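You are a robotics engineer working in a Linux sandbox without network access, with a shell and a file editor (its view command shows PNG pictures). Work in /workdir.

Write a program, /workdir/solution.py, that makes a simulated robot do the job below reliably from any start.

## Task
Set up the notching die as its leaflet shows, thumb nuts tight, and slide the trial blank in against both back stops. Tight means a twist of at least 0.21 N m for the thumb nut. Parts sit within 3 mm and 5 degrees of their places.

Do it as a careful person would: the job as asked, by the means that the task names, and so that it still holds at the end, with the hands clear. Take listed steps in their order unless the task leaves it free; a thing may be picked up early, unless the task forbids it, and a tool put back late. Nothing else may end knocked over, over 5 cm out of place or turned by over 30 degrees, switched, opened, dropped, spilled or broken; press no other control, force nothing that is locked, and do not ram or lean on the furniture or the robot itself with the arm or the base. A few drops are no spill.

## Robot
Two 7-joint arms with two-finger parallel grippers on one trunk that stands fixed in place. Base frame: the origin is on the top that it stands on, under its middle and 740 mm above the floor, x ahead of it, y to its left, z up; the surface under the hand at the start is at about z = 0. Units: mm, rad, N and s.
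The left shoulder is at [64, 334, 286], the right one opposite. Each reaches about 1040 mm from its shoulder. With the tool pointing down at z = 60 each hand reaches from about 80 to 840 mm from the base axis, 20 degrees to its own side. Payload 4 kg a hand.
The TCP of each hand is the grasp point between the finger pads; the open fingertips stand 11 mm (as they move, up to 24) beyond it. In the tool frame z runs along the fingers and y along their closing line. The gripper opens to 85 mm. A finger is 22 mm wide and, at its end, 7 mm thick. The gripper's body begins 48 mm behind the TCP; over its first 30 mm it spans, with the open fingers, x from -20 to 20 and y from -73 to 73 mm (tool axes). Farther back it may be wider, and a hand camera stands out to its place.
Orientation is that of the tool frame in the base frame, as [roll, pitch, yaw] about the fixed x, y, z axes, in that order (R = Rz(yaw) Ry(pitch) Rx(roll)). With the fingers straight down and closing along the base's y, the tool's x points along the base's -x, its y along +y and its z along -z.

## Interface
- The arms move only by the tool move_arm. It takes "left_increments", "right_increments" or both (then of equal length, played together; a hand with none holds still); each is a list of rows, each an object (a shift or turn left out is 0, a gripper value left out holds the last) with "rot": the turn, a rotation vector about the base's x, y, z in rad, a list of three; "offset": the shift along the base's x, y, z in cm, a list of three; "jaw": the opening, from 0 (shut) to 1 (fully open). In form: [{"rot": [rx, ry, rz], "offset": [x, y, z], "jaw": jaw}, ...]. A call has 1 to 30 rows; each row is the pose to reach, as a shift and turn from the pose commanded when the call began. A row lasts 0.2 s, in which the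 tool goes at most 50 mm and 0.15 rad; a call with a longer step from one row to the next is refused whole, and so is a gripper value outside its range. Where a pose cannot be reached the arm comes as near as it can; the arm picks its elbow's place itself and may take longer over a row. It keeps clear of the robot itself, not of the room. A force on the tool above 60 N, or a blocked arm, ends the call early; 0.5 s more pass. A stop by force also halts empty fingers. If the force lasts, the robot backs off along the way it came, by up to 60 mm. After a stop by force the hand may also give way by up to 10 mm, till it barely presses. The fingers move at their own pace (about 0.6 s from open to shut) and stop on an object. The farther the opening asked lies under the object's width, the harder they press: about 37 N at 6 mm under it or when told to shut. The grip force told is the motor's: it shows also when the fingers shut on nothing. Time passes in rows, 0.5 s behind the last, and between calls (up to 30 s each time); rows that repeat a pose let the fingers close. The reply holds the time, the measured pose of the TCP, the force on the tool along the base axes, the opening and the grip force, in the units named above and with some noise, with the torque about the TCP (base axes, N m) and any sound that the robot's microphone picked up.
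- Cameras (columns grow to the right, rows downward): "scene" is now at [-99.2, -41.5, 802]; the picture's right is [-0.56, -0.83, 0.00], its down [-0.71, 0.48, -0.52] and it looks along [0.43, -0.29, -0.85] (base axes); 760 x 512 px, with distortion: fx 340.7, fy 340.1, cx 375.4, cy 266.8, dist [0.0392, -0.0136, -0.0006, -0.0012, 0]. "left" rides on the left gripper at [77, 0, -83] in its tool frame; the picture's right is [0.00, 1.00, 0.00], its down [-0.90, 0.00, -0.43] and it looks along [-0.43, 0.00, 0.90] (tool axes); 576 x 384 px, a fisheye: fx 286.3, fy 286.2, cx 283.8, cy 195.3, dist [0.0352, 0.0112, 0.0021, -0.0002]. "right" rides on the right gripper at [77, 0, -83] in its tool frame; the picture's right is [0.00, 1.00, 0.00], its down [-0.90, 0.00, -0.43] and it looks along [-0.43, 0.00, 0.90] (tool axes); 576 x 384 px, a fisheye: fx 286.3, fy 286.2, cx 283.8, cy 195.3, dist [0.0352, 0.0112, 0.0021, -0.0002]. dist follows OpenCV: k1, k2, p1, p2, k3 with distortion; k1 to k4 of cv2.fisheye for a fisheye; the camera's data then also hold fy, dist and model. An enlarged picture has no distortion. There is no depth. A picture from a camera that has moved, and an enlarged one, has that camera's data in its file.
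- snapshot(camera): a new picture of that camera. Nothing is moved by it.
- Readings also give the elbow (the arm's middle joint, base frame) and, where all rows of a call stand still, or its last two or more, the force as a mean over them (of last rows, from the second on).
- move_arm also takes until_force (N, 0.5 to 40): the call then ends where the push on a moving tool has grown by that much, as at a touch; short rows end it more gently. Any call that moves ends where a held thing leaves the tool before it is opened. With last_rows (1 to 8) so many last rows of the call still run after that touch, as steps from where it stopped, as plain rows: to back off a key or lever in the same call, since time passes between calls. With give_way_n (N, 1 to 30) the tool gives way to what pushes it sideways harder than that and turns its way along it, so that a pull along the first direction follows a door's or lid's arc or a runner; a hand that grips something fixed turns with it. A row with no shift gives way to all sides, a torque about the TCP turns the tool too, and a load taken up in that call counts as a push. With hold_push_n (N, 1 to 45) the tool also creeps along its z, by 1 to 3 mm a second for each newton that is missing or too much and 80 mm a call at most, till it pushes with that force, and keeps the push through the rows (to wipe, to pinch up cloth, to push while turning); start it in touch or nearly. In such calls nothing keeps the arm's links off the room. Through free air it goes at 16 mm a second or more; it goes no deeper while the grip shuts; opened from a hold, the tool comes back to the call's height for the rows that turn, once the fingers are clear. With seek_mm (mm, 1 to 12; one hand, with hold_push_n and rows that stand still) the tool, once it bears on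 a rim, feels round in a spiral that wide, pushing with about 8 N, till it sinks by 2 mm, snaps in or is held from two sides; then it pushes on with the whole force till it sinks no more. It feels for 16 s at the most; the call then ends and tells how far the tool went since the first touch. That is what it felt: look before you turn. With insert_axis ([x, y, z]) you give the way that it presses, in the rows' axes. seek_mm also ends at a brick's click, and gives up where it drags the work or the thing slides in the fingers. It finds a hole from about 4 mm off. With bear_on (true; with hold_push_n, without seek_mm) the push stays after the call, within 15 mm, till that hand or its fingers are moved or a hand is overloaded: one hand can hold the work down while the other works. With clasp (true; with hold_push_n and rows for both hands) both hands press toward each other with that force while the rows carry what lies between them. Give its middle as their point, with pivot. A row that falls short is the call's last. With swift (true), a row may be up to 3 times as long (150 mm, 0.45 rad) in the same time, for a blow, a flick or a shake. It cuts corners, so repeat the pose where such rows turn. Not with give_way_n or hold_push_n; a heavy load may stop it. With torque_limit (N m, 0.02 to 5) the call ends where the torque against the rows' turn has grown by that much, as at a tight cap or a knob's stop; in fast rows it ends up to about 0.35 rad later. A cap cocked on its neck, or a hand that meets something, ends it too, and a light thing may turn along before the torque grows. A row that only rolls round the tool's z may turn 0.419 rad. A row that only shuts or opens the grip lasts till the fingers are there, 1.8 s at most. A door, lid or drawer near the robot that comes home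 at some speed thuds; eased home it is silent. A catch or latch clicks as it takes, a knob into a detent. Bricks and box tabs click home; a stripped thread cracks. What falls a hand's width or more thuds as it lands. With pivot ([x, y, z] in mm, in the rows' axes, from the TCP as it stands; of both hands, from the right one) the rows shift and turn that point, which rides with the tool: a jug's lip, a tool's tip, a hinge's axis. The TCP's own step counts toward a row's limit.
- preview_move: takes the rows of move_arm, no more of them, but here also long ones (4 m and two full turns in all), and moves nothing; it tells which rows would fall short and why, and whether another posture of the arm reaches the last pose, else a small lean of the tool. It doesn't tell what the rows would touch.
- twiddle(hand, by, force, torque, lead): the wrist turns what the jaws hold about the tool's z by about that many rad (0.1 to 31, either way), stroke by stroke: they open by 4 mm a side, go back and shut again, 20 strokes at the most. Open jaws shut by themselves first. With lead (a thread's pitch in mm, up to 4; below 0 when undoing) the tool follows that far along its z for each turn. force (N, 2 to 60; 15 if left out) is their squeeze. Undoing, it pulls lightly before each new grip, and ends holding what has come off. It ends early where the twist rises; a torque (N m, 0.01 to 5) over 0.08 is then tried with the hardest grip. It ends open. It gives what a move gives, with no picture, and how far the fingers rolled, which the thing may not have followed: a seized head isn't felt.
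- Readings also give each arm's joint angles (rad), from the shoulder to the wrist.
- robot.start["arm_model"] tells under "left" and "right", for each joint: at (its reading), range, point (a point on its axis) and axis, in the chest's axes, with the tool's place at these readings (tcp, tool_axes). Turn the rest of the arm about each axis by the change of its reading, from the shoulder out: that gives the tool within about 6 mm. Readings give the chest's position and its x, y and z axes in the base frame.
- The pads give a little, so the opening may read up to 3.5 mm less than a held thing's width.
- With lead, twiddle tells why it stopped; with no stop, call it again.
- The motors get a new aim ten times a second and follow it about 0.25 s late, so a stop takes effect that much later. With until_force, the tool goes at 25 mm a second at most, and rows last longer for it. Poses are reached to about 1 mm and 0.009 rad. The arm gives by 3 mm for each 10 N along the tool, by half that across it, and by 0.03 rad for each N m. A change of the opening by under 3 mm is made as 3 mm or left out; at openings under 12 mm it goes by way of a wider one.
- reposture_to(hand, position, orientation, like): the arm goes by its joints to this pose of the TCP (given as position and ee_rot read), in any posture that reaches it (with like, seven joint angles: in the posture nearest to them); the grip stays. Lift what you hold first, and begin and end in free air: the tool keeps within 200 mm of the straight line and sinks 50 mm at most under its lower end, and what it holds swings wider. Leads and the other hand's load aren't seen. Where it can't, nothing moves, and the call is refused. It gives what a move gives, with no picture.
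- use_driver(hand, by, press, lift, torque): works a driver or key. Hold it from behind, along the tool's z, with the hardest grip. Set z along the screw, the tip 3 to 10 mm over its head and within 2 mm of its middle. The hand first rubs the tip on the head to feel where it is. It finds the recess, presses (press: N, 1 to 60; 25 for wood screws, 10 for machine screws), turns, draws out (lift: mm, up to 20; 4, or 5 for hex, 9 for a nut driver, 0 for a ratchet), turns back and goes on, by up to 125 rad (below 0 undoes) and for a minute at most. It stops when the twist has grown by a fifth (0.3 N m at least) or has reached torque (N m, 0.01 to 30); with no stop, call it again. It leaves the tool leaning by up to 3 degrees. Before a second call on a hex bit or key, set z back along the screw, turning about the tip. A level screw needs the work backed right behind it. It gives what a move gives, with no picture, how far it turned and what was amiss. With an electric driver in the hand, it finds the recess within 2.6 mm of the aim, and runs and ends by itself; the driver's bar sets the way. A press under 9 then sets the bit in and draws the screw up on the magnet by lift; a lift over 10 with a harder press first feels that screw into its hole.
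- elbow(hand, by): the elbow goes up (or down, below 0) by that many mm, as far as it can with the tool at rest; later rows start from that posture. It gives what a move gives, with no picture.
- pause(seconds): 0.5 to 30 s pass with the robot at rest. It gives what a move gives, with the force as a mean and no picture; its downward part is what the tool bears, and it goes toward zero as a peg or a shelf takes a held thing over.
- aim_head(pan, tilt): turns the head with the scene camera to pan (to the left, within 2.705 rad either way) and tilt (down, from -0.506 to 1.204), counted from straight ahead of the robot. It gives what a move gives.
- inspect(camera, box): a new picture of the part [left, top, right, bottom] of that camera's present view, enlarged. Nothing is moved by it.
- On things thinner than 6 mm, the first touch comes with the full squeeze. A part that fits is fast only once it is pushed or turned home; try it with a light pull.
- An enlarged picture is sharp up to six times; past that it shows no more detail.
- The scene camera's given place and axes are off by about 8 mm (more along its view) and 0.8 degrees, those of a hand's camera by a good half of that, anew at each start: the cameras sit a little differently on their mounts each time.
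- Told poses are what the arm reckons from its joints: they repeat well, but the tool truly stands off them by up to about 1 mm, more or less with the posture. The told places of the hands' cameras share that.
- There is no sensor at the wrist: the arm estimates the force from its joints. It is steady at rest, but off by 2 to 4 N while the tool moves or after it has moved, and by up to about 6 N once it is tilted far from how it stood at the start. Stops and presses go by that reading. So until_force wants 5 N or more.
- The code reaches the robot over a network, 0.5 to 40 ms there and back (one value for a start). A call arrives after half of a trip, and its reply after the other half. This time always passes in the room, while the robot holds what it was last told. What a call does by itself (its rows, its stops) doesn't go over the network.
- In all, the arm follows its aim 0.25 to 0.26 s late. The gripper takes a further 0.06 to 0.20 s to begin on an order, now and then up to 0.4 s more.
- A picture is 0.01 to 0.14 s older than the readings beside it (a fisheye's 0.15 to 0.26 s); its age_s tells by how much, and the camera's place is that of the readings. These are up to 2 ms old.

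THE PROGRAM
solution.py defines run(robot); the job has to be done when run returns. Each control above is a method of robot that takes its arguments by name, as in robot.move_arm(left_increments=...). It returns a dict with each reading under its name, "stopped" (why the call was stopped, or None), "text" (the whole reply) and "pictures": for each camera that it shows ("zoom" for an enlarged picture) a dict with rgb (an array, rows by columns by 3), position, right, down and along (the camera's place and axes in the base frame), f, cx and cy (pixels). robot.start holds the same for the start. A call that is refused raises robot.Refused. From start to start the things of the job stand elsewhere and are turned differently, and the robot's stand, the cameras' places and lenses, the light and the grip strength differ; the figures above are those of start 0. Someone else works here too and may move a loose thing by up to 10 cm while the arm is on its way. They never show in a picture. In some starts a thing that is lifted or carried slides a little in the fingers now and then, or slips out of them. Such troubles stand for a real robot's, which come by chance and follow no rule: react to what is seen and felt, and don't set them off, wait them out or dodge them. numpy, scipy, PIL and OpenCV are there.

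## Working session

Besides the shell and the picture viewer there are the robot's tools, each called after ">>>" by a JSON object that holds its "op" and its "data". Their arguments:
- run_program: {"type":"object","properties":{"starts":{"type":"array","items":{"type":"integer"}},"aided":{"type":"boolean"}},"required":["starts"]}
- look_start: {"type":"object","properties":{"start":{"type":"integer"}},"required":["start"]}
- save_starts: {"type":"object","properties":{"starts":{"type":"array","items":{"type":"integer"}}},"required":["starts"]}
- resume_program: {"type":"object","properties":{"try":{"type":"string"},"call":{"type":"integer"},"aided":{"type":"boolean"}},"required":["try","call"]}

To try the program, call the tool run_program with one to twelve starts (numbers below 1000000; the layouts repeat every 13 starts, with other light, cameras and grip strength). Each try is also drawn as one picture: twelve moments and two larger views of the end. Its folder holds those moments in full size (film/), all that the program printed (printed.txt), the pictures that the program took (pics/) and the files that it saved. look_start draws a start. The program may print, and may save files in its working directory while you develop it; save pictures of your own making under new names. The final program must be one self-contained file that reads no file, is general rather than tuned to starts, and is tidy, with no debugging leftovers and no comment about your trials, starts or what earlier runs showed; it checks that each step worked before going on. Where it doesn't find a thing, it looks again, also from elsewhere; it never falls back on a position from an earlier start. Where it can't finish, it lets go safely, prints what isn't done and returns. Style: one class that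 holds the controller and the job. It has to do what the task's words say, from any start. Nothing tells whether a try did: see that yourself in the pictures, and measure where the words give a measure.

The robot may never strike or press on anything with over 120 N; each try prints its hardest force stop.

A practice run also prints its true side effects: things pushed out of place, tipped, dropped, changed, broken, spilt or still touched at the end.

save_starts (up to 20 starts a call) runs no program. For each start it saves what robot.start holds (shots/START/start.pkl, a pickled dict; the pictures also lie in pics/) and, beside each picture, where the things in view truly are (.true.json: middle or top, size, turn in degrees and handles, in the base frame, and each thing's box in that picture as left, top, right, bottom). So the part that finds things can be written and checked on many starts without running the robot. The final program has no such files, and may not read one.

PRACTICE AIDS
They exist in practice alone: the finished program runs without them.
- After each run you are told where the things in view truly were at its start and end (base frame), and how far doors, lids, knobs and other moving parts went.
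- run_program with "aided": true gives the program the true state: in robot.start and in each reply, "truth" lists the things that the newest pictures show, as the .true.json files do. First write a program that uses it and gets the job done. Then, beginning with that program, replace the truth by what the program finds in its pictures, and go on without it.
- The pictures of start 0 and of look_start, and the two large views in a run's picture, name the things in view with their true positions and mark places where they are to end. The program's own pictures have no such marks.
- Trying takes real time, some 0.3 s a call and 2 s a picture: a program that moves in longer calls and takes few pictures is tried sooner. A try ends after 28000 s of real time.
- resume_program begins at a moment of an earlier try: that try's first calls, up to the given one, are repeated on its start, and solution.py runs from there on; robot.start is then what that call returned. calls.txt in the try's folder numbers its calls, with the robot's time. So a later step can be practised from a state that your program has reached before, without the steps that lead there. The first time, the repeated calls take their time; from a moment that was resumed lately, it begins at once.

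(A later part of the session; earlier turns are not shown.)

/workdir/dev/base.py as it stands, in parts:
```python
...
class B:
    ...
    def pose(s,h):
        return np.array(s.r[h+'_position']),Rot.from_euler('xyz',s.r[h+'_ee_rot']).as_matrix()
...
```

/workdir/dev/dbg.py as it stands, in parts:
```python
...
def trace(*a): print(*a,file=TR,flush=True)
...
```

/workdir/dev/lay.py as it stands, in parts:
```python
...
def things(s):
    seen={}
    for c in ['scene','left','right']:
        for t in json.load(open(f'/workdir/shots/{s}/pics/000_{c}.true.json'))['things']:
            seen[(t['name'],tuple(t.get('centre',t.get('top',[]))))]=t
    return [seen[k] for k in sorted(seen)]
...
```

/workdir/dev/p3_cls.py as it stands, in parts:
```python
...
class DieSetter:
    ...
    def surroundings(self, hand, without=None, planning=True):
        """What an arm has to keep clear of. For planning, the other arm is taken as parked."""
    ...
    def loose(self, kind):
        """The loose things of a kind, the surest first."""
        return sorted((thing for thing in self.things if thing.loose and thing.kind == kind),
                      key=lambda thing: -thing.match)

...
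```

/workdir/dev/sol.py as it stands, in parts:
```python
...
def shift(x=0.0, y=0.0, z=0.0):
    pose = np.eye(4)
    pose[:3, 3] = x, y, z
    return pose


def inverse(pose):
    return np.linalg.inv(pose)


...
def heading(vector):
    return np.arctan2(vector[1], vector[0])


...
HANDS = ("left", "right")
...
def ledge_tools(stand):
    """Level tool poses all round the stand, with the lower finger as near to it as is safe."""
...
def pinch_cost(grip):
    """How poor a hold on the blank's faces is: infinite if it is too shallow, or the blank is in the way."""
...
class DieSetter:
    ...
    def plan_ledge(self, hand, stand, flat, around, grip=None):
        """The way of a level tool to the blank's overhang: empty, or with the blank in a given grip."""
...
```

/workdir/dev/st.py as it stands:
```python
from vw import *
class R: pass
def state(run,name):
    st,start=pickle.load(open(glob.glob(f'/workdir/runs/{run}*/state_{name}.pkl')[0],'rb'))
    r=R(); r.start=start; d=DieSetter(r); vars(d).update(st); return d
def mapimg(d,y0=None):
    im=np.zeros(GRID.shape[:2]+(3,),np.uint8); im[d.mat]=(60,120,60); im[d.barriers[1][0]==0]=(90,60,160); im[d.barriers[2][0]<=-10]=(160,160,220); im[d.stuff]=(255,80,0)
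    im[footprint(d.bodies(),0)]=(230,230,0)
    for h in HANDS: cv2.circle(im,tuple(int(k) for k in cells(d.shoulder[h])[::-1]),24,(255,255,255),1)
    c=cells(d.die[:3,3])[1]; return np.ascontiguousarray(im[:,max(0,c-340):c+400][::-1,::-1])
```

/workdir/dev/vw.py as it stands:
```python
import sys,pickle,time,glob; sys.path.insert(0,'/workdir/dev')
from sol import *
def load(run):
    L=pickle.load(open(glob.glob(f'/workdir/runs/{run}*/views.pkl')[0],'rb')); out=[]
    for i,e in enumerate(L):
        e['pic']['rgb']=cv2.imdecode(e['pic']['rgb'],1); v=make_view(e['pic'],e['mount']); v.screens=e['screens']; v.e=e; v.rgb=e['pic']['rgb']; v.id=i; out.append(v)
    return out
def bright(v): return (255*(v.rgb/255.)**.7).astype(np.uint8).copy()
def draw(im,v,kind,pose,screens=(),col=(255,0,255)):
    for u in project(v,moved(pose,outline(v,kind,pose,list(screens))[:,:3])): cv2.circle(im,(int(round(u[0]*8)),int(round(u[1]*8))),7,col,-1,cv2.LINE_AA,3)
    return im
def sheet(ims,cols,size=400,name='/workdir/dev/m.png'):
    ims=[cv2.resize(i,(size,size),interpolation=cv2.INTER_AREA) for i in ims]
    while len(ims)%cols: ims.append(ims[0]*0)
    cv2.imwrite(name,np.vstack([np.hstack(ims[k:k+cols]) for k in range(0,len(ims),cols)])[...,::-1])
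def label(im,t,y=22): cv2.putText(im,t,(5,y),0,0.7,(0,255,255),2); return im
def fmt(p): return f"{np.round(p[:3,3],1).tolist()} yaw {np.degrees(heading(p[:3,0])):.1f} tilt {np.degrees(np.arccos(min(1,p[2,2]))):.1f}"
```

>>> {"op": "run_program", "data": {"starts": [130,132,133,134,135,137]}}

```text
start 130: the program ran to its end; ended at 714 s after 393 calls; force stops 0; side effects: none; picture: runs/016_start130/film.png
truly, at the start (base frame, mm): die insert middle [57.0, -241.0, 7.0], turned -126.0 degrees; die insert middle [145.0, -406.0, 7.0], turned 179.0 degrees; die insert middle [198.0, -974.0, 7.0], turned 176.0 degrees; die insert middle [438.0, -870.0, 7.0], turned -43.0 degrees; back stop middle [286.0, -801.0, 15.0], turned 131.0 degrees; side gauge middle [554.0, -100.0, 4.0], turned 147.0 degrees; stripper bar middle [520.0, -261.0, 5.0], turned -90.0 degrees; back stop middle [468.0, -963.0, 15.0], turned -60.0 degrees; side gauge middle [160.0, -742.0, 4.0], turned -83.0 degrees; stripper bar middle [351.0, -764.0, 5.0], turned 0.0 degrees; trial blank middle [322.0, -246.0, 40.0], turned -115.0 degrees; thumb nut middle [170.0, -623.0, 8.0], turned 99.0 degrees; thumb nut middle [453.0, -697.0, 8.0], turned -48.0 degrees; stop holder middle [291.0, -865.0, 9.0], turned -90.0 degrees; hairpin strap middle [439.0, -45.0, 6.0], turned -90.0 degrees; hairpin strap middle [371.0, -45.0, 6.0], turned -90.0 degrees
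truly, at the end (base frame, mm): die insert middle [274.0, -435.0, 57.0], turned 90.0 degrees; die insert middle [389.0, -435.0, 57.0], turned 90.0 degrees; die insert middle [388.0, -625.0, 57.0], turned -90.0 degrees; die insert middle [275.0, -625.0, 57.0], turned -90.0 degrees; back stop middle [398.0, -490.0, 66.0], turned 11.0 degrees; side gauge middle [332.0, -636.0, 68.0], turned 90.0 degrees; stripper bar middle [332.0, -627.0, 77.0], turned -90.0 degrees; back stop middle [399.0, -570.0, 66.0], turned -32.0 degrees; side gauge middle [332.0, -423.0, 68.0], turned -90.0 degrees; stripper bar middle [332.0, -433.0, 77.0], turned 90.0 degrees; trial blank middle [265.0, -528.0, 64.0], turned -92.0 degrees; thumb nut middle [331.0, -423.0, 97.0], turned 161.0 degrees; thumb nut middle [331.0, -636.0, 97.0], turned -76.0 degrees; piercing die middle [256.0, 495.0, 15.0], turned -90.0 degrees
Trying again, since the blank is not seen in the die.
Trying again, since the blank is not seen in the die.
Trying again, since the blank is not seen in the die.
Trying again, since the blank is not seen in the die.
Trying again, since the blank is not seen in the die.
Trying again, since the blank is not seen in the die.
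Trying again, since the blank is not seen in the die.
Trying again, since the blank is not seen in the die.
Trying again, since the blank is not seen in the die.
Trying again, since the blank is not seen in the die.
Stopped, since it did not work in many tries. Not done: sliding the blank in.

start 132: the program ran to its end; ended at 1035 s after 406 calls; force stops 0; side effects: none; picture: runs/016_start132/film.png
truly, at the start (base frame, mm): die insert middle [119.0, 211.0, 7.0], turned 142.0 degrees; die insert middle [167.0, 393.0, 7.0], turned 81.0 degrees; die insert middle [72.0, -125.0, 7.0], turned -156.0 degrees; die insert middle [149.0, 14.0, 7.0], turned 39.0 degrees; back stop middle [237.0, -31.0, 15.0], turned -13.0 degrees; side gauge middle [622.0, 481.0, 4.0], turned 39.0 degrees; stripper bar middle [473.0, 426.0, 5.0], turned -12.0 degrees; back stop middle [376.0, -252.0, 15.0], turned 27.0 degrees; side gauge middle [460.0, -168.0, 4.0], turned 101.0 degrees; stripper bar middle [362.0, -49.0, 5.0], turned 1.0 degrees; trial blank middle [284.0, 467.0, 40.0], turned -60.0 degrees; thumb nut middle [482.0, -53.0, 8.0], turned -48.0 degrees; thumb nut middle [190.0, -54.0, 8.0], turned 88.0 degrees; blank stand middle [297.0, 474.0, 20.0], turned -60.0 degrees; hairpin strap middle [439.0, 655.0, 6.0], turned -90.0 degrees; die leaflet middle [627.0, 166.0, 133.0], turned -91.0 degrees
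truly, at the end (base frame, mm): die insert middle [388.0, 265.0, 57.0], turned 90.0 degrees; die insert middle [274.0, 265.0, 57.0], turned 90.0 degrees; die insert middle [274.0, 75.0, 57.0], turned -90.0 degrees; die insert middle [388.0, 75.0, 57.0], turned -90.0 degrees; back stop middle [399.0, 210.0, 66.0], turned -15.0 degrees; side gauge middle [330.0, 276.0, 68.0], turned -90.0 degrees; stripper bar middle [331.0, 73.0, 77.0], turned -90.0 degrees; back stop middle [398.0, 130.0, 66.0], turned 177.0 degrees; side gauge middle [331.0, 63.0, 68.0], turned 90.0 degrees; stripper bar middle [331.0, 266.0, 77.0], turned 90.0 degrees; trial blank middle [319.0, 454.0, 40.0], turned -68.0 degrees; thumb nut middle [331.0, 277.0, 97.0], turned 73.0 degrees; thumb nut middle [331.0, 64.0, 97.0], turned 87.0 degrees; folded work shirt middle [250.0, -602.0, 29.0], turned -89.0 degrees; clamp nut middle [236.0, 685.0, 9.0], turned 90.0 degrees; clamp nut middle [236.0, 625.0, 9.0], turned 90.0 degrees
Trying again, since the insert was not gripped.
Trying again, since the blank was not gripped.
Trying again, since no hand can pinch the blank so that it goes into the die.
Trying again, since no hand can pinch the blank so that it goes into the die.
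Trying again, since no hand can pinch the blank so that it goes into the die.
Trying again, since no hand can pinch the blank so that it goes into the die.
Trying again, since no hand can pinch the blank so that it goes into the die.
Trying again, since no hand can pinch the blank so that it goes into the die.
Trying again, since no hand can pinch the blank so that it goes into the die.
Trying again, since no hand can pinch the blank so that it goes into the die.
Trying again, since no hand can pinch the blank so that it goes into the die.
Stopped, since it did not work in many tries. Not done: sliding the blank in.

start 133: the program ran to its end; ended at 944 s after 386 calls; force stops 0; side effects: none; picture: runs/016_start133/film.png
truly, at the start (base frame, mm): die insert middle [121.0, -219.0, 7.0], turned -142.0 degrees; die insert middle [152.0, -376.0, 7.0], turned -33.0 degrees; die insert middle [116.0, -483.0, 7.0], turned 138.0 degrees; die insert middle [64.0, -762.0, 7.0], turned 167.0 degrees; back stop middle [283.0, -820.0, 15.0], turned -77.0 degrees; side gauge middle [538.0, -235.0, 4.0], turned 155.0 degrees; stripper bar middle [407.0, -340.0, 5.0], turned 162.0 degrees; back stop middle [284.0, -873.0, 15.0], turned -78.0 degrees; side gauge middle [432.0, -746.0, 4.0], turned -168.0 degrees; stripper bar middle [353.0, -843.0, 5.0], turned -1.0 degrees; trial blank middle [276.0, -300.0, 40.0], turned -75.0 degrees; thumb nut middle [189.0, -742.0, 8.0], turned 58.0 degrees; thumb nut middle [135.0, -824.0, 8.0], turned 120.0 degrees; hairpin strap middle [389.0, -95.0, 6.0], turned -90.0 degrees; clamping leaflet middle [547.0, 170.0, 133.0], turned -90.0 degrees; hairpin strap middle [321.0, -95.0, 6.0], turned -90.0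 degrees
truly, at the end (base frame, mm): die insert middle [338.0, -485.0, 57.0], turned 90.0 degrees; die insert middle [338.0, -675.0, 57.0], turned -90.0 degrees; die insert middle [224.0, -485.0, 57.0], turned 90.0 degrees; die insert middle [225.0, -675.0, 57.0], turned -90.0 degrees; back stop middle [349.0, -540.0, 66.0], turned -167.0 degrees; side gauge middle [282.0, -686.0, 68.0], turned 90.0 degrees; stripper bar middle [282.0, -483.0, 77.0], turned 90.0 degrees; back stop middle [348.0, -620.0, 66.0], turned -139.0 degrees; side gauge middle [282.0, -473.0, 68.0], turned -90.0 degrees; stripper bar middle [282.0, -676.0, 77.0], turned -90.0 degrees; trial blank middle [276.0, -300.0, 40.0], turned -75.0 degrees; thumb nut middle [281.0, -473.0, 97.0], turned 149.0 degrees; thumb nut middle [281.0, -686.0, 97.0], turned 150.0 degrees; piercing die middle [206.0, 445.0, 15.0], turned -90.0 degrees
Trying again, since no hand can pinch the blank so that it goes into the die.
Trying again, since no hand can pinch the blank so that it goes into the die.
Trying again, since no hand can pinch the blank so that it goes into the die.
Trying again, since no hand can pinch the blank so that it goes into the die.
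Trying again, since no hand can pinch the blank so that it goes into the die.
Trying again, since no hand can pinch the blank so that it goes into the die.
Trying again, since no hand can pinch the blank so that it goes into the die.
Trying again, since no hand can pinch the blank so that it goes into the die.
Trying again, since no hand can pinch the blank so that it goes into the die.
Trying again, since no hand can pinch the blank so that it goes into the die.
Stopped, since it did not work in many tries. Not done: sliding the blank in.

start 134: the program ran to its end; ended at 463 s after 227 calls; force stops 1, the hardest at 60 N; side effects: none; picture: runs/016_start134/film.png
truly, at the start (base frame, mm): die insert middle [232.0, 566.0, 7.0], turned 68.0 degrees; die insert middle [158.0, 300.0, 7.0], turned 177.0 degrees; die insert middle [199.0, 362.0, 7.0], turned -22.0 degrees; die insert middle [187.0, -96.0, 7.0], turned 82.0 degrees; back stop middle [243.0, 21.0, 15.0], turned -31.0 degrees; side gauge middle [617.0, 503.0, 4.0], turned 170.0 degrees; stripper bar middle [450.0, 360.0, 5.0], turned -146.0 degrees; back stop middle [236.0, -205.0, 15.0], turned 24.0 degrees; side gauge middle [105.0, 40.0, 4.0], turned -179.0 degrees; stripper bar middle [389.0, -93.0, 5.0], turned -155.0 degrees; trial blank middle [289.0, 446.0, 40.0], turned -101.0 degrees; thumb nut middle [231.0, 123.0, 8.0], turned -6.0 degrees; thumb nut middle [194.0, -6.0, 8.0], turned 37.0 degrees; blank stand middle [303.0, 443.0, 20.0], turned -101.0 degrees; clamp washer middle [301.0, 628.0, 15.0], turned -90.0 degrees; hairpin strap middle [371.0, 655.0, 6.0], turned -90.0 degrees
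truly, at the end (base frame, mm): die insert middle [274.0, 75.0, 57.0], turned -90.0 degrees; die insert middle [388.0, 75.0, 57.0], turned -90.0 degrees; die insert middle [274.0, 265.0, 57.0], turned 90.0 degrees; die insert middle [388.0, 265.0, 57.0], turned 90.0 degrees; back stop middle [243.0, 21.0, 15.0], turned -31.0 degrees; side gauge middle [617.0, 503.0, 4.0], turned 170.0 degrees; stripper bar middle [450.0, 360.0, 5.0], turned -146.0 degrees; back stop middle [398.0, 130.0, 66.0], turned 52.0 degrees; side gauge middle [105.0, 40.0, 4.0], turned -179.0 degrees; stripper bar middle [389.0, -93.0, 5.0], turned -155.0 degrees; trial blank middle [289.0, 451.0, 40.0], turned -102.0 degrees; thumb nut middle [231.0, 123.0, 8.0], turned -6.0 degrees; thumb nut middle [194.0, -6.0, 8.0], turned 37.0 degrees; folded work shirt middle [250.0, -602.0, 29.0], turned -89.0 degrees; clamp nut middle [236.0, 625.0, 9.0], turned 90.0 degrees; folded work shirt middle [257.0, -599.0, 9.0], turned -91.0 degrees
Trying again, since the right hand did not get through: it fell short.
Trying again, since the stop cannot be reached.
Trying again, since the stop was not gripped.
Stopped, since it did not work in many tries. Not done: setting the stops, setting the gauges, setting the strippers, setting the nuts, tightening the nuts, sliding the blank in.

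start 135: the program ran to its end; ended at 1286 s after 591 calls; force stops 0; side effects: none; picture: runs/016_start135/film.png
truly, at the start (base frame, mm): die insert middle [214.0, -504.0, 7.0], turned 0.0 degrees; die insert middle [403.0, -148.0, 7.0], turned 4.0 degrees; die insert middle [194.0, -429.0, 7.0], turned -161.0 degrees; die insert middle [186.0, -639.0, 7.0], turned 142.0 degrees; back stop middle [212.0, -742.0, 15.0], turned -39.0 degrees; side gauge middle [635.0, -250.0, 4.0], turned 36.0 degrees; stripper bar middle [197.0, -306.0, 5.0], turned 92.0 degrees; back stop middle [104.0, -900.0, 15.0], turned -130.0 degrees; side gauge middle [461.0, -870.0, 4.0], turned -105.0 degrees; stripper bar middle [73.0, -753.0, 5.0], turned 69.0 degrees; trial blank middle [340.0, -252.0, 40.0], turned -95.0 degrees; thumb nut middle [272.0, -704.0, 8.0], turned 75.0 degrees; thumb nut middle [256.0, -767.0, 8.0], turned 71.0 degrees; hairpin strap middle [439.0, -45.0, 6.0], turned -90.0 degrees; hairpin strap middle [371.0, -45.0, 6.0], turned -90.0 degrees; clamp washer middle [301.0, -18.0, 15.0], turned -90.0 degrees
truly, at the end (base frame, mm): die insert middle [274.0, -435.0, 57.0], turned 90.0 degrees; die insert middle [274.0, -625.0, 57.0], turned -90.0 degrees; die insert middle [388.0, -625.0, 57.0], turned -90.0 degrees; die insert middle [388.0, -435.0, 57.0], turned 91.0 degrees; back stop middle [399.0, -570.0, 66.0], turned -39.0 degrees; side gauge middle [331.0, -423.0, 68.0], turned -90.0 degrees; stripper bar middle [330.0, -626.0, 77.0], turned -90.0 degrees; back stop middle [398.0, -490.0, 66.0], turned -4.0 degrees; side gauge middle [331.0, -637.0, 68.0], turned -90.0 degrees; stripper bar middle [331.0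, -433.0, 77.0], turned 90.0 degrees; trial blank middle [341.0, -252.0, 40.0], turned -94.0 degrees; thumb nut middle [331.0, -637.0, 97.0], turned 104.0 degrees; thumb nut middle [280.0, -676.0, 8.0], turned 49.0 degrees; piercing die middle [256.0, 495.0, 15.0], turned -90.0 degrees
Trying again, since the right arm did not get through: stopped (right hand): the held thing left the tool; the commanded pose is now the measured one.
Trying again, since the stop does not go onto its seat.
Trying again, since the right hand did not get through: stopped in row 4 (right hand): the held thing left the tool; the commanded pose is now the measured one.
Trying again, since the right hand did not get through: stopped in row 4 (right hand): the held thing left the tool; the commanded pose is now the measured one.
Trying again, since no nut was found.
Stopped, since it did not work in many tries. Not done: setting the nuts, tightening the nuts, sliding the blank in.

start 137: the program ran to its end; ended at 744 s after 396 calls; force stops 0; side effects: none; picture: runs/016_start137/film.png
truly, at the start (base frame, mm): die insert middle [218.0, -514.0, 7.0], turned 58.0 degrees; die insert middle [48.0, -441.0, 7.0], turned -150.0 degrees; die insert middle [195.0, -627.0, 7.0], turned 74.0 degrees; die insert middle [149.0, -454.0, 7.0], turned 43.0 degrees; back stop middle [223.0, -787.0, 7.0], turned 97.0 degrees; side gauge middle [438.0, -156.0, 4.0], turned 81.0 degrees; stripper bar middle [534.0, -252.0, 5.0], turned 111.0 degrees; back stop middle [79.0, -822.0, 15.0], turned -4.0 degrees; side gauge middle [379.0, -969.0, 4.0], turned -158.0 degrees; stripper bar middle [459.0, -622.0, 5.0], turned -166.0 degrees; trial blank middle [250.0, -241.0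, 40.0], turned -64.0 degrees; thumb nut middle [442.0, -746.0, 8.0], turned 52.0 degrees; thumb nut middle [242.0, -717.0, 8.0], turned -126.0 degrees; hairpin strap middle [439.0, -45.0, 6.0], turned -90.0 degrees; hairpin strap middle [371.0, -45.0, 6.0], turned -90.0 degrees; clamp washer middle [301.0, -72.0, 15.0], turned -90.0 degrees
truly, at the end (base frame, mm): die insert middle [388.0, -435.0, 57.0], turned 90.0 degrees; die insert middle [388.0, -625.0, 57.0], turned -90.0 degrees; die insert middle [274.0, -625.0, 57.0], turned -90.0 degrees; die insert middle [274.0, -435.0, 57.0], turned 90.0 degrees; back stop middle [398.0, -490.0, 66.0], turned 20.0 degrees; side gauge middle [331.0, -637.0, 68.0], turned 90.0 degrees; stripper bar middle [332.0, -433.0, 77.0], turned 90.0 degrees; back stop middle [398.0, -570.0, 66.0], turned 26.0 degrees; side gauge middle [331.0, -424.0, 68.0], turned 90.0 degrees; stripper bar middle [331.0, -627.0, 77.0], turned -90.0 degrees; trial blank middle [176.0, -510.0, 0.0], turned -52.0 degrees; thumb nut middle [331.0, -636.0, 97.0], turned 51.0 degrees; thumb nut middle [331.0, -424.0, 97.0], turned -67.0 degrees; stop holder middle [272.0, -824.0, 9.0], turned -85.0 degrees; piercing die middle [256.0, 495.0, 15.0], turned -90.0 degrees
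Trying again, since the right arm did not get through: stopped (right hand): the held thing left the tool; the commanded pose is now the measured one.
The die is set up and the blank is in.
```

```bash
cd /workdir; cat > dev/tr.sh <<'E'
#!/bin/bash
# tr.sh run pattern lines : compact trace after a pattern
grep -m1 -A${3:-60} -- "$2" /workdir/runs/$1*/trace.txt | sed -e 's/ q=\[[^]]*\]//' -e 's/reposture_to/rp/; s/move_arm/mv/; s/; the commanded pose is now the measured one//' | grep -v "inspect$" | cut -c1-${4:-150}
E
chmod +x dev/tr.sh; dev/tr.sh 016_start137 "STATE state_blank" 130
```

```text
STATE state_blank after call 348
>> see_blank
>> find blank
<< find [([254.0, -242.0, 40.0], 1.0)]
#349 t=632.7 rp r n=0 p=[253.3, -242.7, 267.5] F=[-1.0, 2.2, -0.9] o=36.8   
#350 t=634.1 mv r n=2 p=[253.9, -243.2, 267.4] F=[-0.1, 2.1, 0.6] o=85.2   
  view 91 right eye [ 334. -242.  355.]
#352 t=642.8 rp r n=0 p=[251.0, -241.0, 266.9] F=[-0.5, 0.9, 0.1] o=85.2   
#353 t=643.7 mv r n=2 p=[251.7, -241.9, 267.9] F=[-1.1, 1.5, 0.0] o=85.2   
  view 92 right eye [ 212. -173.  356.]
<< see_blank [251.4, -240.9, 40.2] yaw 25.8 tilt 0.0
>> plan_blank blank [251.4, -240.9, 40.2] yaw 25.8 tilt 0.0 
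<< plan_blank ('right', 'tip [-28.0, -84.0, 0.0] dir 15 roll -1', 1.01, None)
>> pinch blank [251.4, -240.9, 40.2] yaw 25.8 tilt 0.0 
#355 t=658.2 rp r n=0 p=[202.0, -345.6, 145.5] F=[0.3, 2.5, 1.4] o=85.2   
#356 t=661.8 rp r n=0 p=[208.3, -380.8, 124.5] F=[-3.3, 1.3, 0.1] o=85.2   
#357 t=662.8 mv r n=2 p=[208.2, -382.3, 124.2] F=[-3.6, 0.4, 1.8] o=48.0   
  view 93 right eye [ 195. -498.  140.]
#359 t=665.0 mv r n=8 p=[211.5, -372.7, 64.6] F=[-3.5, -0.2, 2.5] o=48.0   
  view 94 right eye [ 199. -489.   80.]
#361 t=667.7 mv r n=10 p=[245.4, -343.7, 64.5] F=[-3.5, -1.9, -3.2] o=48.0   
#362 t=669.1 mv r n=1 p=[245.3, -343.8, 64.3] F=[-3.7, -2.1, -2.6] o=0.8   
#363 t=672.2 mv r n=13 p=[235.7, -388.8, 125.4] F=[-1.8, 0.0, -2.7] o=0.8   
  view 95 right eye [ 223. -504.  141.]
>> feed
#365 t=673.8 rp r n=0 p=[233.9, -389.2, 184.5] F=[-3.1, 0.7, -0.1] o=0.8   
#366 t=676.1 rp r n=0 p=[133.9, -619.6, 134.0] F=[-3.2, -1.2, 0.4] o=0.8   
#367 t=677.0 mv r n=2 p=[134.4, -620.5, 135.2] F=[-3.4, -1.7, -1.4] o=0.8   
#368 t=679.4 mv r n=9 p=[133.7, -619.7, 74.6] F=[-4.9, -2.6, -0.6] o=0.8   
  view 96 right eye [  70. -718.   79.]
#370 t=684.2 mv r n=21 p=[221.9, -620.3, 71.6] F=[-5.1, -1.8, 1.1] o=0.8   
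#371 t=685.2 mv r n=1 p=[221.9, -620.2, 71.5] F=[-4.4, -0.4, 1.5] o=14.0   
#372 t=688.5 mv r n=14 p=[178.9, -631.4, 135.4] F=[-3.1, -1.7, 0.9] o=14.0   
>> push_blank
#373 t=693.0 rp r n=0 p=[250.2, -532.4, 182.4] F=[-1.1, 0.8, 0.8] o=14.0   
#374 t=694.0 mv r n=2 p=[250.2, -532.6, 182.4] F=[-1.0, 0.8, 0.8] o=0.0   
>> blank_offset right
  view 97 right eye [ 330. -555.  267.]
<< blank_offset [-18.566, 0.009, -0.004, 0.0, 0.0, 0.0]
#376 t=696.0 mv r n=6 p=[188.7, -532.4, 98.6] F=[-2.4, 1.3, -0.5] o=0.0   
#377 t=697.8 mv r n=6 p=[189.4, -531.7, 71.7] F=[-0.1, 0.9, 0.2] o=0.0   
#378 t=702.5 mv r n=21 p=[250.8, -533.6, 73.3] F=[-2.0, 2.7, -1.8] o=0.0   
#379 t=703.6 mv r n=3 p=[256.4, -531.9, 72.6] F=[-1.3, 0.5, 1.9] o=0.0   
#380 t=707.6 mv r n=17 p=[264.5, -533.0, 72.5] F=[-2.4, 0.6, 0.4] o=0.0   
#381 t=708.9 mv r n=4 p=[254.3, -532.9, 72.8] F=[-0.3, 0.0, -1.1] o=0.0   
#382 t=711.5 mv r n=10 p=[250.0, -533.0, 182.8] F=[-0.8, -0.6, 1.4] o=0.0   
>> blank_offset right
  view 98 right eye [ 329. -555.  268.]
<< blank_offset [-18.61, 0.008, -0.004, 0.0, 0.0, 0.0]
<< push_blank False
>> push_blank
#384 t=718.3 rp r n=0 p=[246.5, -531.4, 181.6] F=[-0.3, 0.7, -0.2] o=0.0   
#385 t=724.0 rp r n=0 p=[249.8, -529.9, 182.7] F=[-2.5, 1.1, -0.7] o=0.0   
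#386 t=724.9 mv r n=2 p=[250.1, -530.5, 183.4] F=[-1.2, 1.6, 1.3] o=0.0   
>> blank_offset right
  view 99 right eye [ 172. -530.  271.]
<< blank_offset [17.116, 0.128, 0.067, 0.0, 0.0, 0.0]
#388 t=726.8 mv r n=5 p=[226.6, -530.2, 97.8] F=[-1.8, 0.7, -0.2] o=0.0   
#389 t=728.5 mv r n=6 p=[227.3, -529.6, 72.8] F=[-1.6, 0.0, -1.7] o=0.0   
#390 t=731.2 mv r n=11 p=[255.2, -530.6, 73.1] F=[0.2, 1.5, -1.2] o=0.0   
#391 t=735.4 mv r n=18 p=[264.0, -529.9, 71.5] F=[-3.6, 0.1, -0.1] o=0.0   
#392 t=736.7 mv r n=4 p=[253.7, -529.2, 72.0] F=[-1.7, 1.5, -1.2] o=0.0   
#393 t=739.3 mv r n=10 p=[249.3, -530.7, 182.9] F=[-1.9, 2.4, -1.2] o=0.0   
>> blank_offset right
  view 100 right eye [ 171. -530.  271.]
<< blank_offset [17.157, 0.103, 0.067, 0.0, 0.0, 0.0]
<< push_blank True
#395 t=742.6 rp r n=0 p=[31.9, -673.9, 349.2] F=[0.0, 2.1, 0.8] o=0.0   
#396 t=743.5 mv r n=2 p=[32.2, -674.5, 348.5] F=[-1.8, -0.3, 0.5] o=0.0   
```

View /workdir/runs/016_start137/film.png

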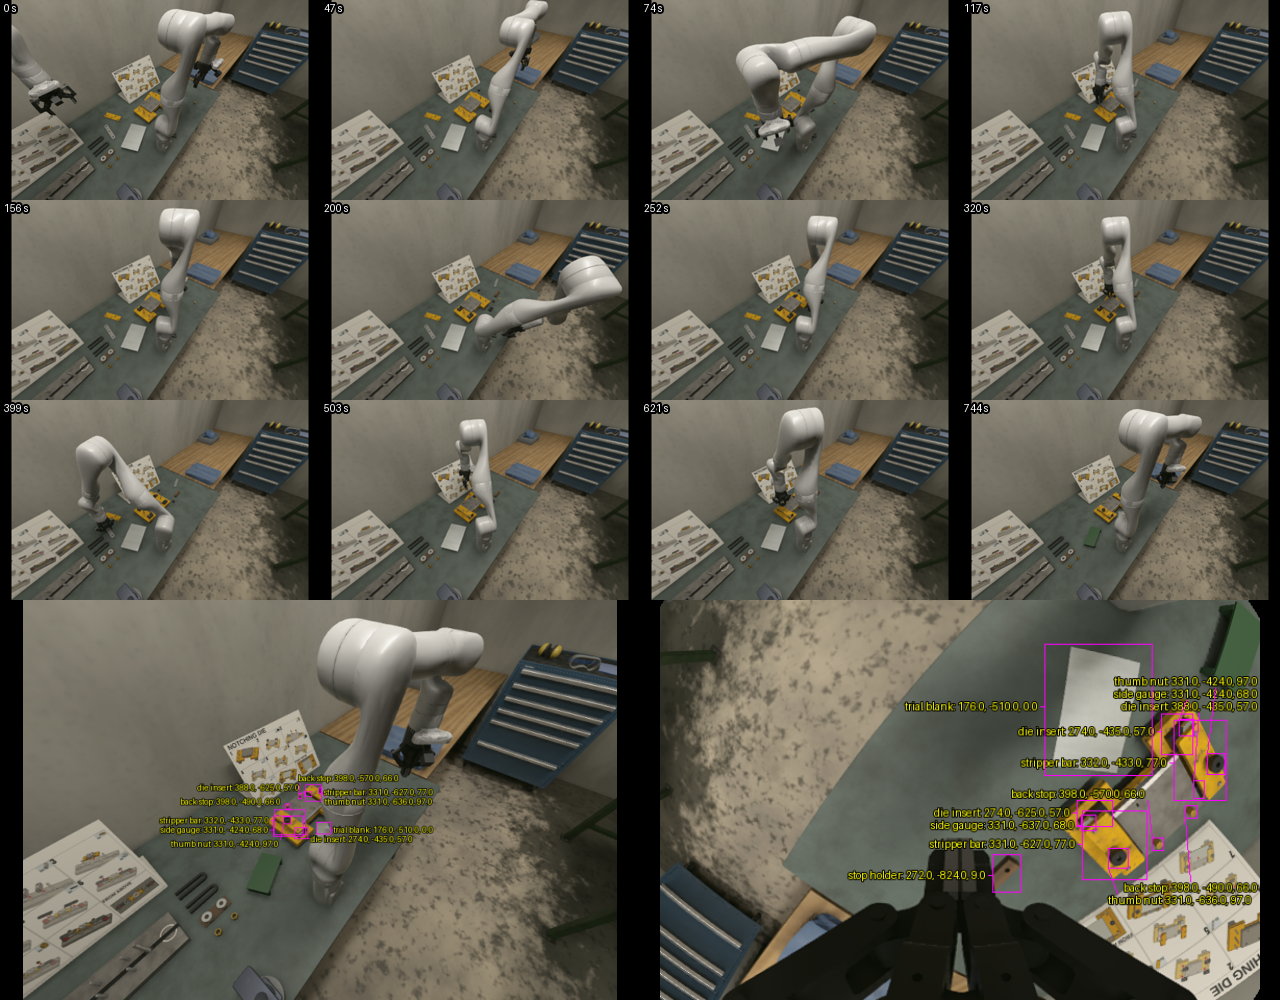

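```bash
cd /workdir/dev && cat > sh.py <<'E'
from vw import *
# sh.py run:i,j,k run:... [cols]
ims=[]
for a in sys.argv[1:]:
    if ':' not in a: continue
    r,ids=a.split(':'); V=load(r)
    for i in map(int,ids.split(',')):
        v=V[i]; im=bright(v); fits=v.e.get('fits',[])
        fits=[f for f in fits if f['kind']!='die' and not (f['spread'][2]==0 and f['spread'][0]==3)][-4:] if '-f' in sys.argv else []
        for k,f in enumerate(fits[-1:]): draw(im,v,f['kind'],f['pose'],f['screens'])
        label(im,f"{r[-3:]} {v.id} "+' '.join(f"{f['share']:.2f}" for f in fits)); ims.append(im)
cols=min(len(ims),3); sheet(ims,cols,size=430)
E
python3 sh.py 016_start137:94,95,96,97 016_start130:-1,-11 -f; ./tr.sh 016_start130 "STATE state_blank" 60 | grep -v "rp r"
```

```text
STATE state_blank after call 296
>> see_blank
>> find blank
<< find [([323.0, -247.0, 40.0], 1.0)]
#298 t=511.2 mv r n=2 p=[323.8, -247.0, 267.3] F=[0.7, 0.6, 1.0] o=85.2   
  view 76 right eye [ 403. -248.  352.]
#301 t=520.4 mv r n=2 p=[322.8, -245.9, 267.5] F=[0.9, 0.9, 0.3] o=85.2   
  view 77 right eye [ 284. -177.  353.]
<< see_blank [322.2, -245.8, 40.0] yaw -25.5 tilt 0.0
>> plan_blank blank [322.2, -245.8, 40.0] yaw -25.5 tilt 0.0 
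<< plan_blank ('left', 'tip [-31.0, -56.0, 0.0] dir 0 roll 1', 2.12, 'tip [256.0, -277.0, 40.0] dir -71 roll 1')
>> pinch blank [322.2, -245.8, 40.0] yaw -25.5 tilt 0.0 
#305 t=546.5 mv r n=2 p=[34.0, -674.6, 349.2] F=[0.9, -1.0, 0.7] o=85.2   
#306 t=550.4 rp l n=0 p=[436.1, 591.7, 322.1] F=[1.3, -0.6, -1.6] o=85.2   
#307 t=553.5 rp l n=0 p=[550.6, 117.8, 355.3] F=[0.2, -0.3, -0.8] o=85.2   
#308 t=557.1 rp l n=0 p=[487.6, -229.3, 295.6] F=[0.8, -0.3, -2.0] o=85.2   
#309 t=560.7 rp l n=0 p=[209.3, -254.2, 122.4] F=[1.7, -1.9, -1.7] o=85.2   
#310 t=561.6 mv l n=2 p=[209.4, -254.2, 122.3] F=[1.7, -2.0, -1.7] o=48.5   
  view 78 left eye [ 170. -150.  139.]
#312 t=563.6 mv l n=7 p=[210.4, -253.6, 63.2] F=[0.8, -1.2, -2.3] o=48.5   
  view 79 left eye [ 171. -149.   80.]
#314 t=566.3 mv l n=10 p=[249.7, -273.6, 62.6] F=[-0.1, -1.3, -1.7] o=48.5   
#315 t=567.6 mv l n=1 p=[249.5, -273.6, 62.2] F=[0.0, -1.1, -1.5] o=0.7   
#316 t=570.2 mv l n=10 p=[249.5, -273.3, 123.3] F=[1.4, -2.6, -4.7] o=0.7   
  view 80 left eye [ 210. -169.  139.]
>> lay_back 
#318 t=574.6 rp l n=0 p=[247.8, -256.4, 182.1] F=[-0.9, -0.1, -2.7] o=0.7   
#319 t=575.8 rp l n=0 p=[247.4, -256.5, 121.9] F=[0.4, -0.7, -2.7] o=0.7   
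#320 t=576.7 mv l n=2 p=[247.4, -256.0, 121.9] F=[0.5, -0.3, -2.9] o=0.7   
#321 t=578.2 mv l n=5 p=[248.6, -256.5, 77.1] F=[0.5, -0.6, -3.4] o=0.7   
#322 t=580.2 mv l n=7 p=[247.2, -257.1, 61.6] F=[-0.5, -0.8, -2.2] o=0.7   
#323 t=581.1 mv l n=1 p=[247.2, -257.1, 61.8] F=[-0.4, -0.8, -1.3] o=16.1   
#324 t=582.2 mv l n=1 p=[247.2, -257.1, 61.5] F=[-0.4, -0.7, -1.4] o=31.9   
#325 t=583.2 mv l n=1 p=[247.2, -257.1, 61.6] F=[-0.4, -0.7, -0.9] o=48.0   
#326 t=586.5 mv l n=14 p=[233.0, -214.0, 122.2] F=[-0.5, 0.2, -2.7] o=48.0   
>> see_blank
>> find blank
<< find [([319.0, -288.0, 40.0], 1.0)]
#327 t=590.9 rp l n=0 p=[233.7, -213.1, 421.7] F=[-1.0, -1.4, -2.6] o=48.0   
#328 t=594.1 rp l n=0 p=[591.9, 154.7, 364.9] F=[0.1, -0.5, -2.2] o=48.0   
#329 t=597.3 rp l n=0 p=[439.0, 619.6, 356.4] F=[0.8, -1.9, -2.2] o=48.0   
#330 t=600.4 rp l n=0 p=[32.4, 674.3, 410.0] F=[1.3, -0.1, -0.6] o=48.0   
#331 t=601.7 rp l n=0 p=[31.7, 674.1, 349.8] F=[0.7, -0.5, -0.5] o=48.0   
#332 t=602.6 mv l n=2 p=[32.5, 673.4, 350.0] F=[0.1, -0.6, -0.8] o=48.0   
#335 t=610.4 mv r n=2 p=[319.2, -288.0, 268.2] F=[-1.3, 0.9, 0.6] o=85.2   
  view 81 right eye [ 281. -219.  353.]
#338 t=619.8 mv r n=2 p=[320.8, -292.7, 268.2] F=[1.3, 0.0, 1.4] o=85.2   
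```

View /workdir/dev/m.png

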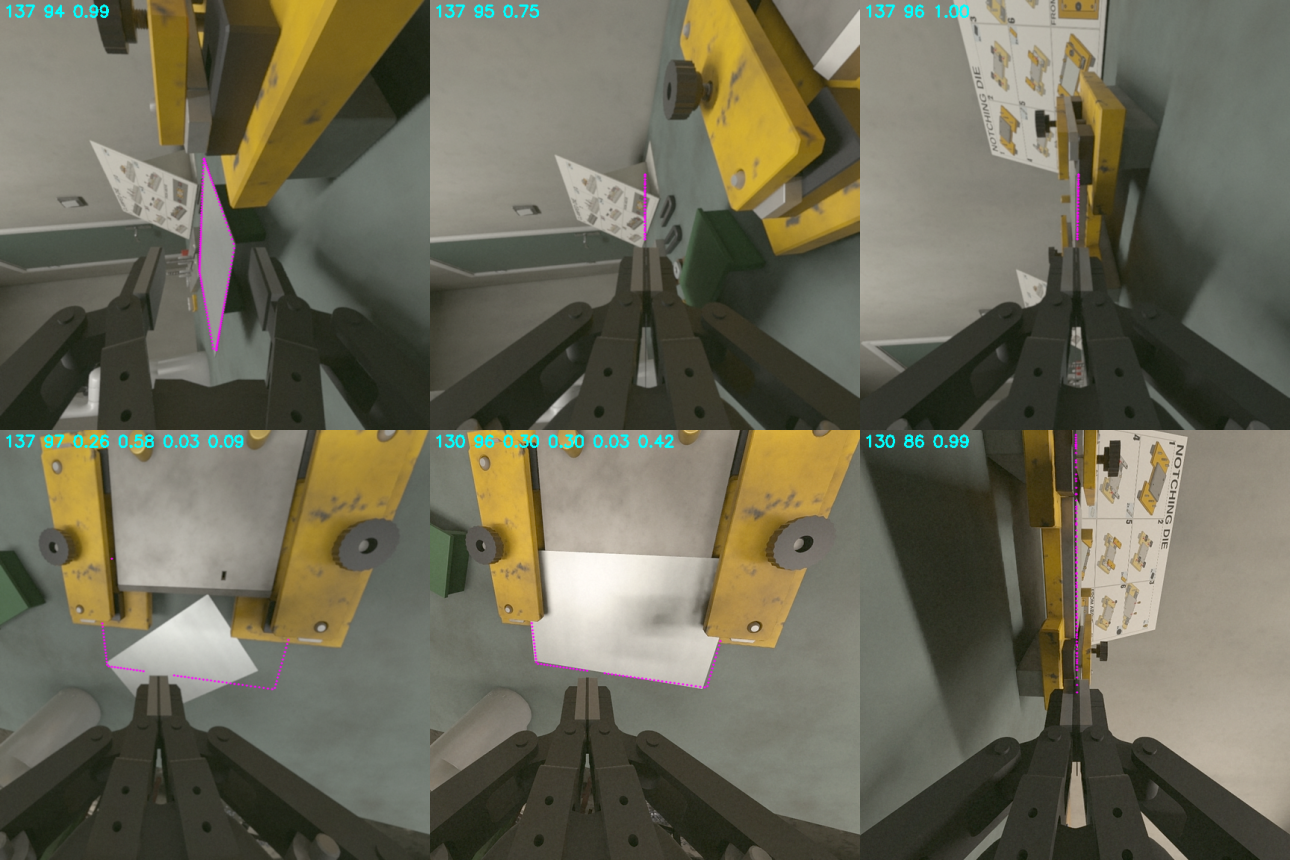

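```bash
cd /workdir/dev && ./tr.sh 016_start132 "STATE state_blank" 75 | grep -v "rp [lr]" | grep -v "^  view\|>> find\|>> see_bl\|>> plan_bl"; cat > t20.py <<'E'
from st import *
ims=[]
for r in ('016_start132','016_start133'):
    d=state(r,'blank'); ims.append(mapimg(d)); print(r,[(t.kind,t.pose[:3,3].round().tolist(),round(t.match,2)) for t in d.things if t.loose],d.wall)
cv2.imwrite('m.png',np.vstack([i[100:] for i in ims]))
E
python3 t20.py
```

```text
STATE state_blank after call 328
<< find [([284.0, 463.0, 40.0], 1.0)]
#330 t=582.0 mv l n=2 p=[284.7, 463.1, 267.7] F=[-1.8, 1.5, -0.1] o=85.0   
#333 t=591.3 mv l n=2 p=[284.4, 466.3, 267.0] F=[-0.5, 0.1, 0.8] o=85.0   
<< see_blank [284.0, 465.3, 40.2] yaw 29.8 tilt 0.0
<< plan_blank ('left', 'tip [-39.0, 54.0, 0.0] dir -45 roll 1', 0.4, 'tip [240.0, 573.0, 40.0] dir -60 roll 1')
>> pinch blank [284.0, 465.3, 40.2] yaw 29.8 tilt 0.0 
#337 t=634.5 mv l n=2 p=[159.1, 511.8, 128.3] F=[-2.3, 3.3, 0.6] o=48.4   
#339 t=636.5 mv l n=7 p=[159.2, 511.2, 68.4] F=[-2.5, 2.2, -0.6] o=48.4   
#341 t=639.4 mv l n=11 p=[202.8, 499.1, 68.1] F=[-3.4, 1.9, -0.4] o=48.4   
#342 t=640.8 mv l n=1 p=[202.7, 499.2, 68.3] F=[-2.6, 1.6, -0.1] o=0.0   
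#343 t=643.3 mv l n=10 p=[203.0, 500.5, 128.7] F=[-2.7, 2.9, -0.5] o=0.0   
<< FAIL pinch the blank was not gripped
>> recover
#346 t=646.4 mv l n=8 p=[202.5, 500.1, 189.0] F=[-3.5, 3.3, -1.3] o=0.0   
#349 t=656.5 mv l n=2 p=[285.2, 472.6, 247.4] F=[-0.7, 0.2, -0.7] o=84.6   
<< find [([318.0, 453.0, 40.0], 1.0)]
#352 t=660.5 mv l n=2 p=[318.9, 454.9, 267.5] F=[0.2, 0.3, 0.1] o=84.6   
#355 t=670.0 mv l n=2 p=[318.4, 454.3, 267.5] F=[-1.5, -0.2, 0.7] o=84.6   
<< see_blank [318.9, 452.4, 40.4] yaw 22.2 tilt 0.0
<< FAIL plan_blank no hand can pinch the blank so that it goes into the die
>> recover
<< find [([319.0, 452.0, 40.0], 1.0)]
#358 t=702.1 mv l n=2 p=[320.4, 452.9, 268.6] F=[-1.8, -0.6, 0.3] o=84.6   
#361 t=711.4 mv l n=2 p=[319.5, 453.7, 268.2] F=[-1.6, 0.3, 0.8] o=84.6   
<< see_blank [318.9, 452.5, 40.7] yaw 22.2 tilt 0.0
<< FAIL plan_blank no hand can pinch the blank so that it goes into the die
>> recover
<< find [([319.0, 453.0, 41.0], 1.0)]
#364 t=743.2 mv l n=2 p=[318.9, 454.7, 267.9] F=[-0.9, 0.6, -0.5] o=84.6   
016_start132 [('blank', [284.0, 463.0, 40.0], np.float64(1.0)), ('stop', [221.0, 694.0, 7.0], np.float64(0.75)), ('stop', [218.0, 630.0, 7.0], np.float64(0.7)), ('stop', [235.0, 613.0, 5.0], np.float64(0.64))] 740.0
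016_start133 [('blank', [277.0, -300.0, 40.0], np.float64(1.0)), ('stop', [191.0, -125.0, 0.0], np.float64(0.65))] 694.0Traceback (most recent call last):
  File "/workdir/dev/t20.py", line 5, in <module>
    cv2.imwrite('m.png',np.vstack([i[100:] for i in ims]))
                        ~~~~~~~~~^^^^^^^^^^^^^^^^^^^^^^^^
    return _nx.concatenate(arrs, 0, dtype=dtype, casting=casting)
           ~~~~~~~~~~~~~~~^^^^^^^^^^^^^^^^^^^^^^^^^^^^^^^^^^^^^^^
ValueError: all the input array dimensions except for the concatenation axis must match exactly, but along dimension 1, the array at index 0 has size 740 and the array at index 1 has size 736
```

View /workdir/dev/m.png

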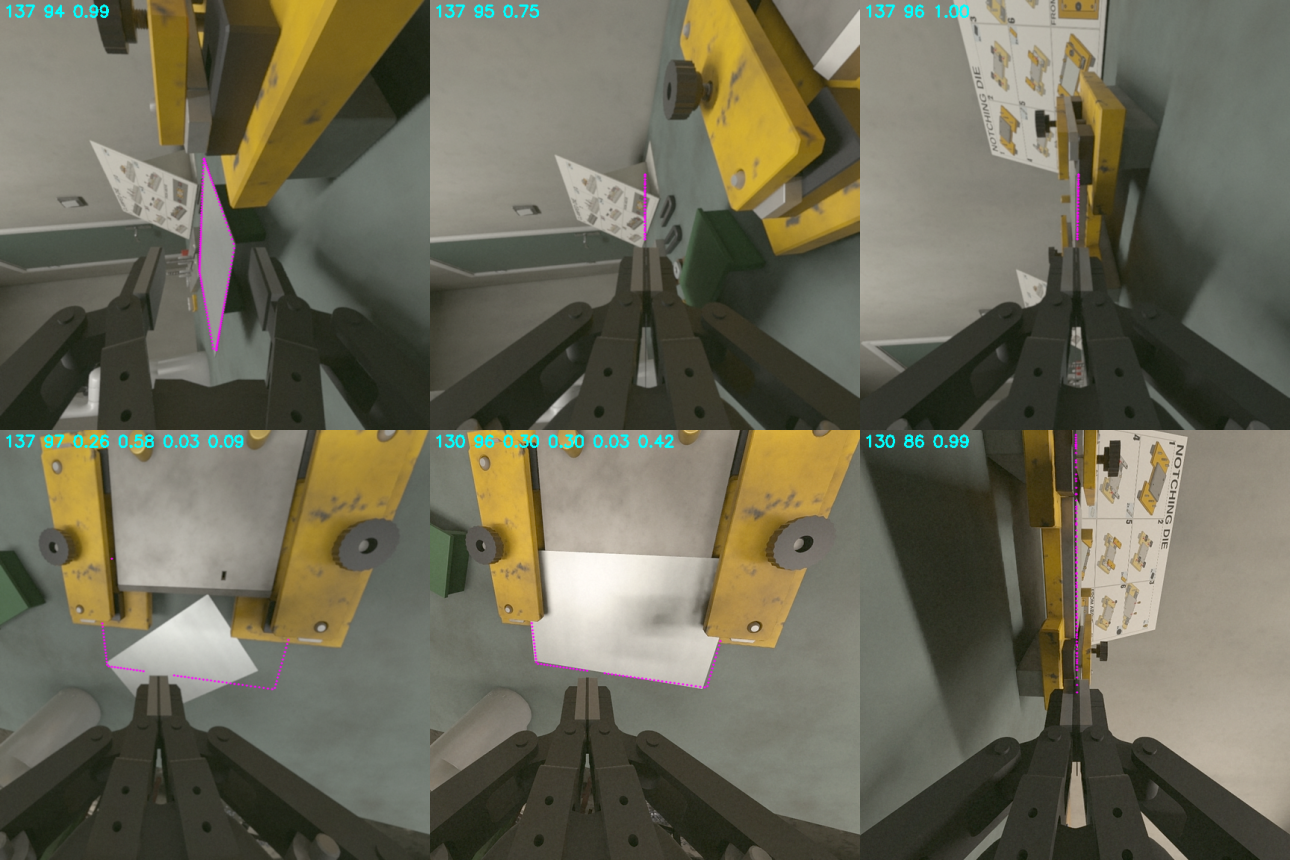

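```bash
cd /workdir/dev && sed -i 's/i\[100:\] for/i[100:,:730] for/' t20.py && cat >> t20.py <<'E'
d=state('016_start133','blank'); blank=d.loose('blank')[0]; stand=shift(z=-40)@blank.pose@shift(15)
d.things.append(SimpleNamespace(kind='stand',pose=stand,loose=False))
for hand in HANDS:
    ar=d.surroundings(hand,blank); L=[d.plan_ledge(hand,stand,f,ar) for f in ledge_tools(stand)]; L=[l for l in L if l]
    print(hand,len(L),[(round(np.degrees(heading(l.flat[:3,2]))),round(float(pinch_cost(inverse(blank.pose)@l.flat)),1)) for l in L if pinch_cost(inverse(blank.pose)@l.flat)<9])
E
python3 t20.py; grep -ho " o=[01]\.[0-9]" /workdir/runs/01[456]*/trace.txt | sort | uniq -c
```

```text
016_start132 [('blank', [284.0, 463.0, 40.0], np.float64(1.0)), ('stop', [221.0, 694.0, 7.0], np.float64(0.75)), ('stop', [218.0, 630.0, 7.0], np.float64(0.7)), ('stop', [235.0, 613.0, 5.0], np.float64(0.64))] 740.0
016_start133 [('blank', [277.0, -300.0, 40.0], np.float64(1.0)), ('stop', [191.0, -125.0, 0.0], np.float64(0.65))] 694.0
left 2 [(-15, 0.9), (-15, 1.0)]
right 6 [(-30, 0.6), (-15, 0.9), (-15, 1.0), (-15, 1.7), (-15, 1.6), (-15, 1.6)]
    107  o=0.0
     83  o=0.7
      7  o=0.8
```

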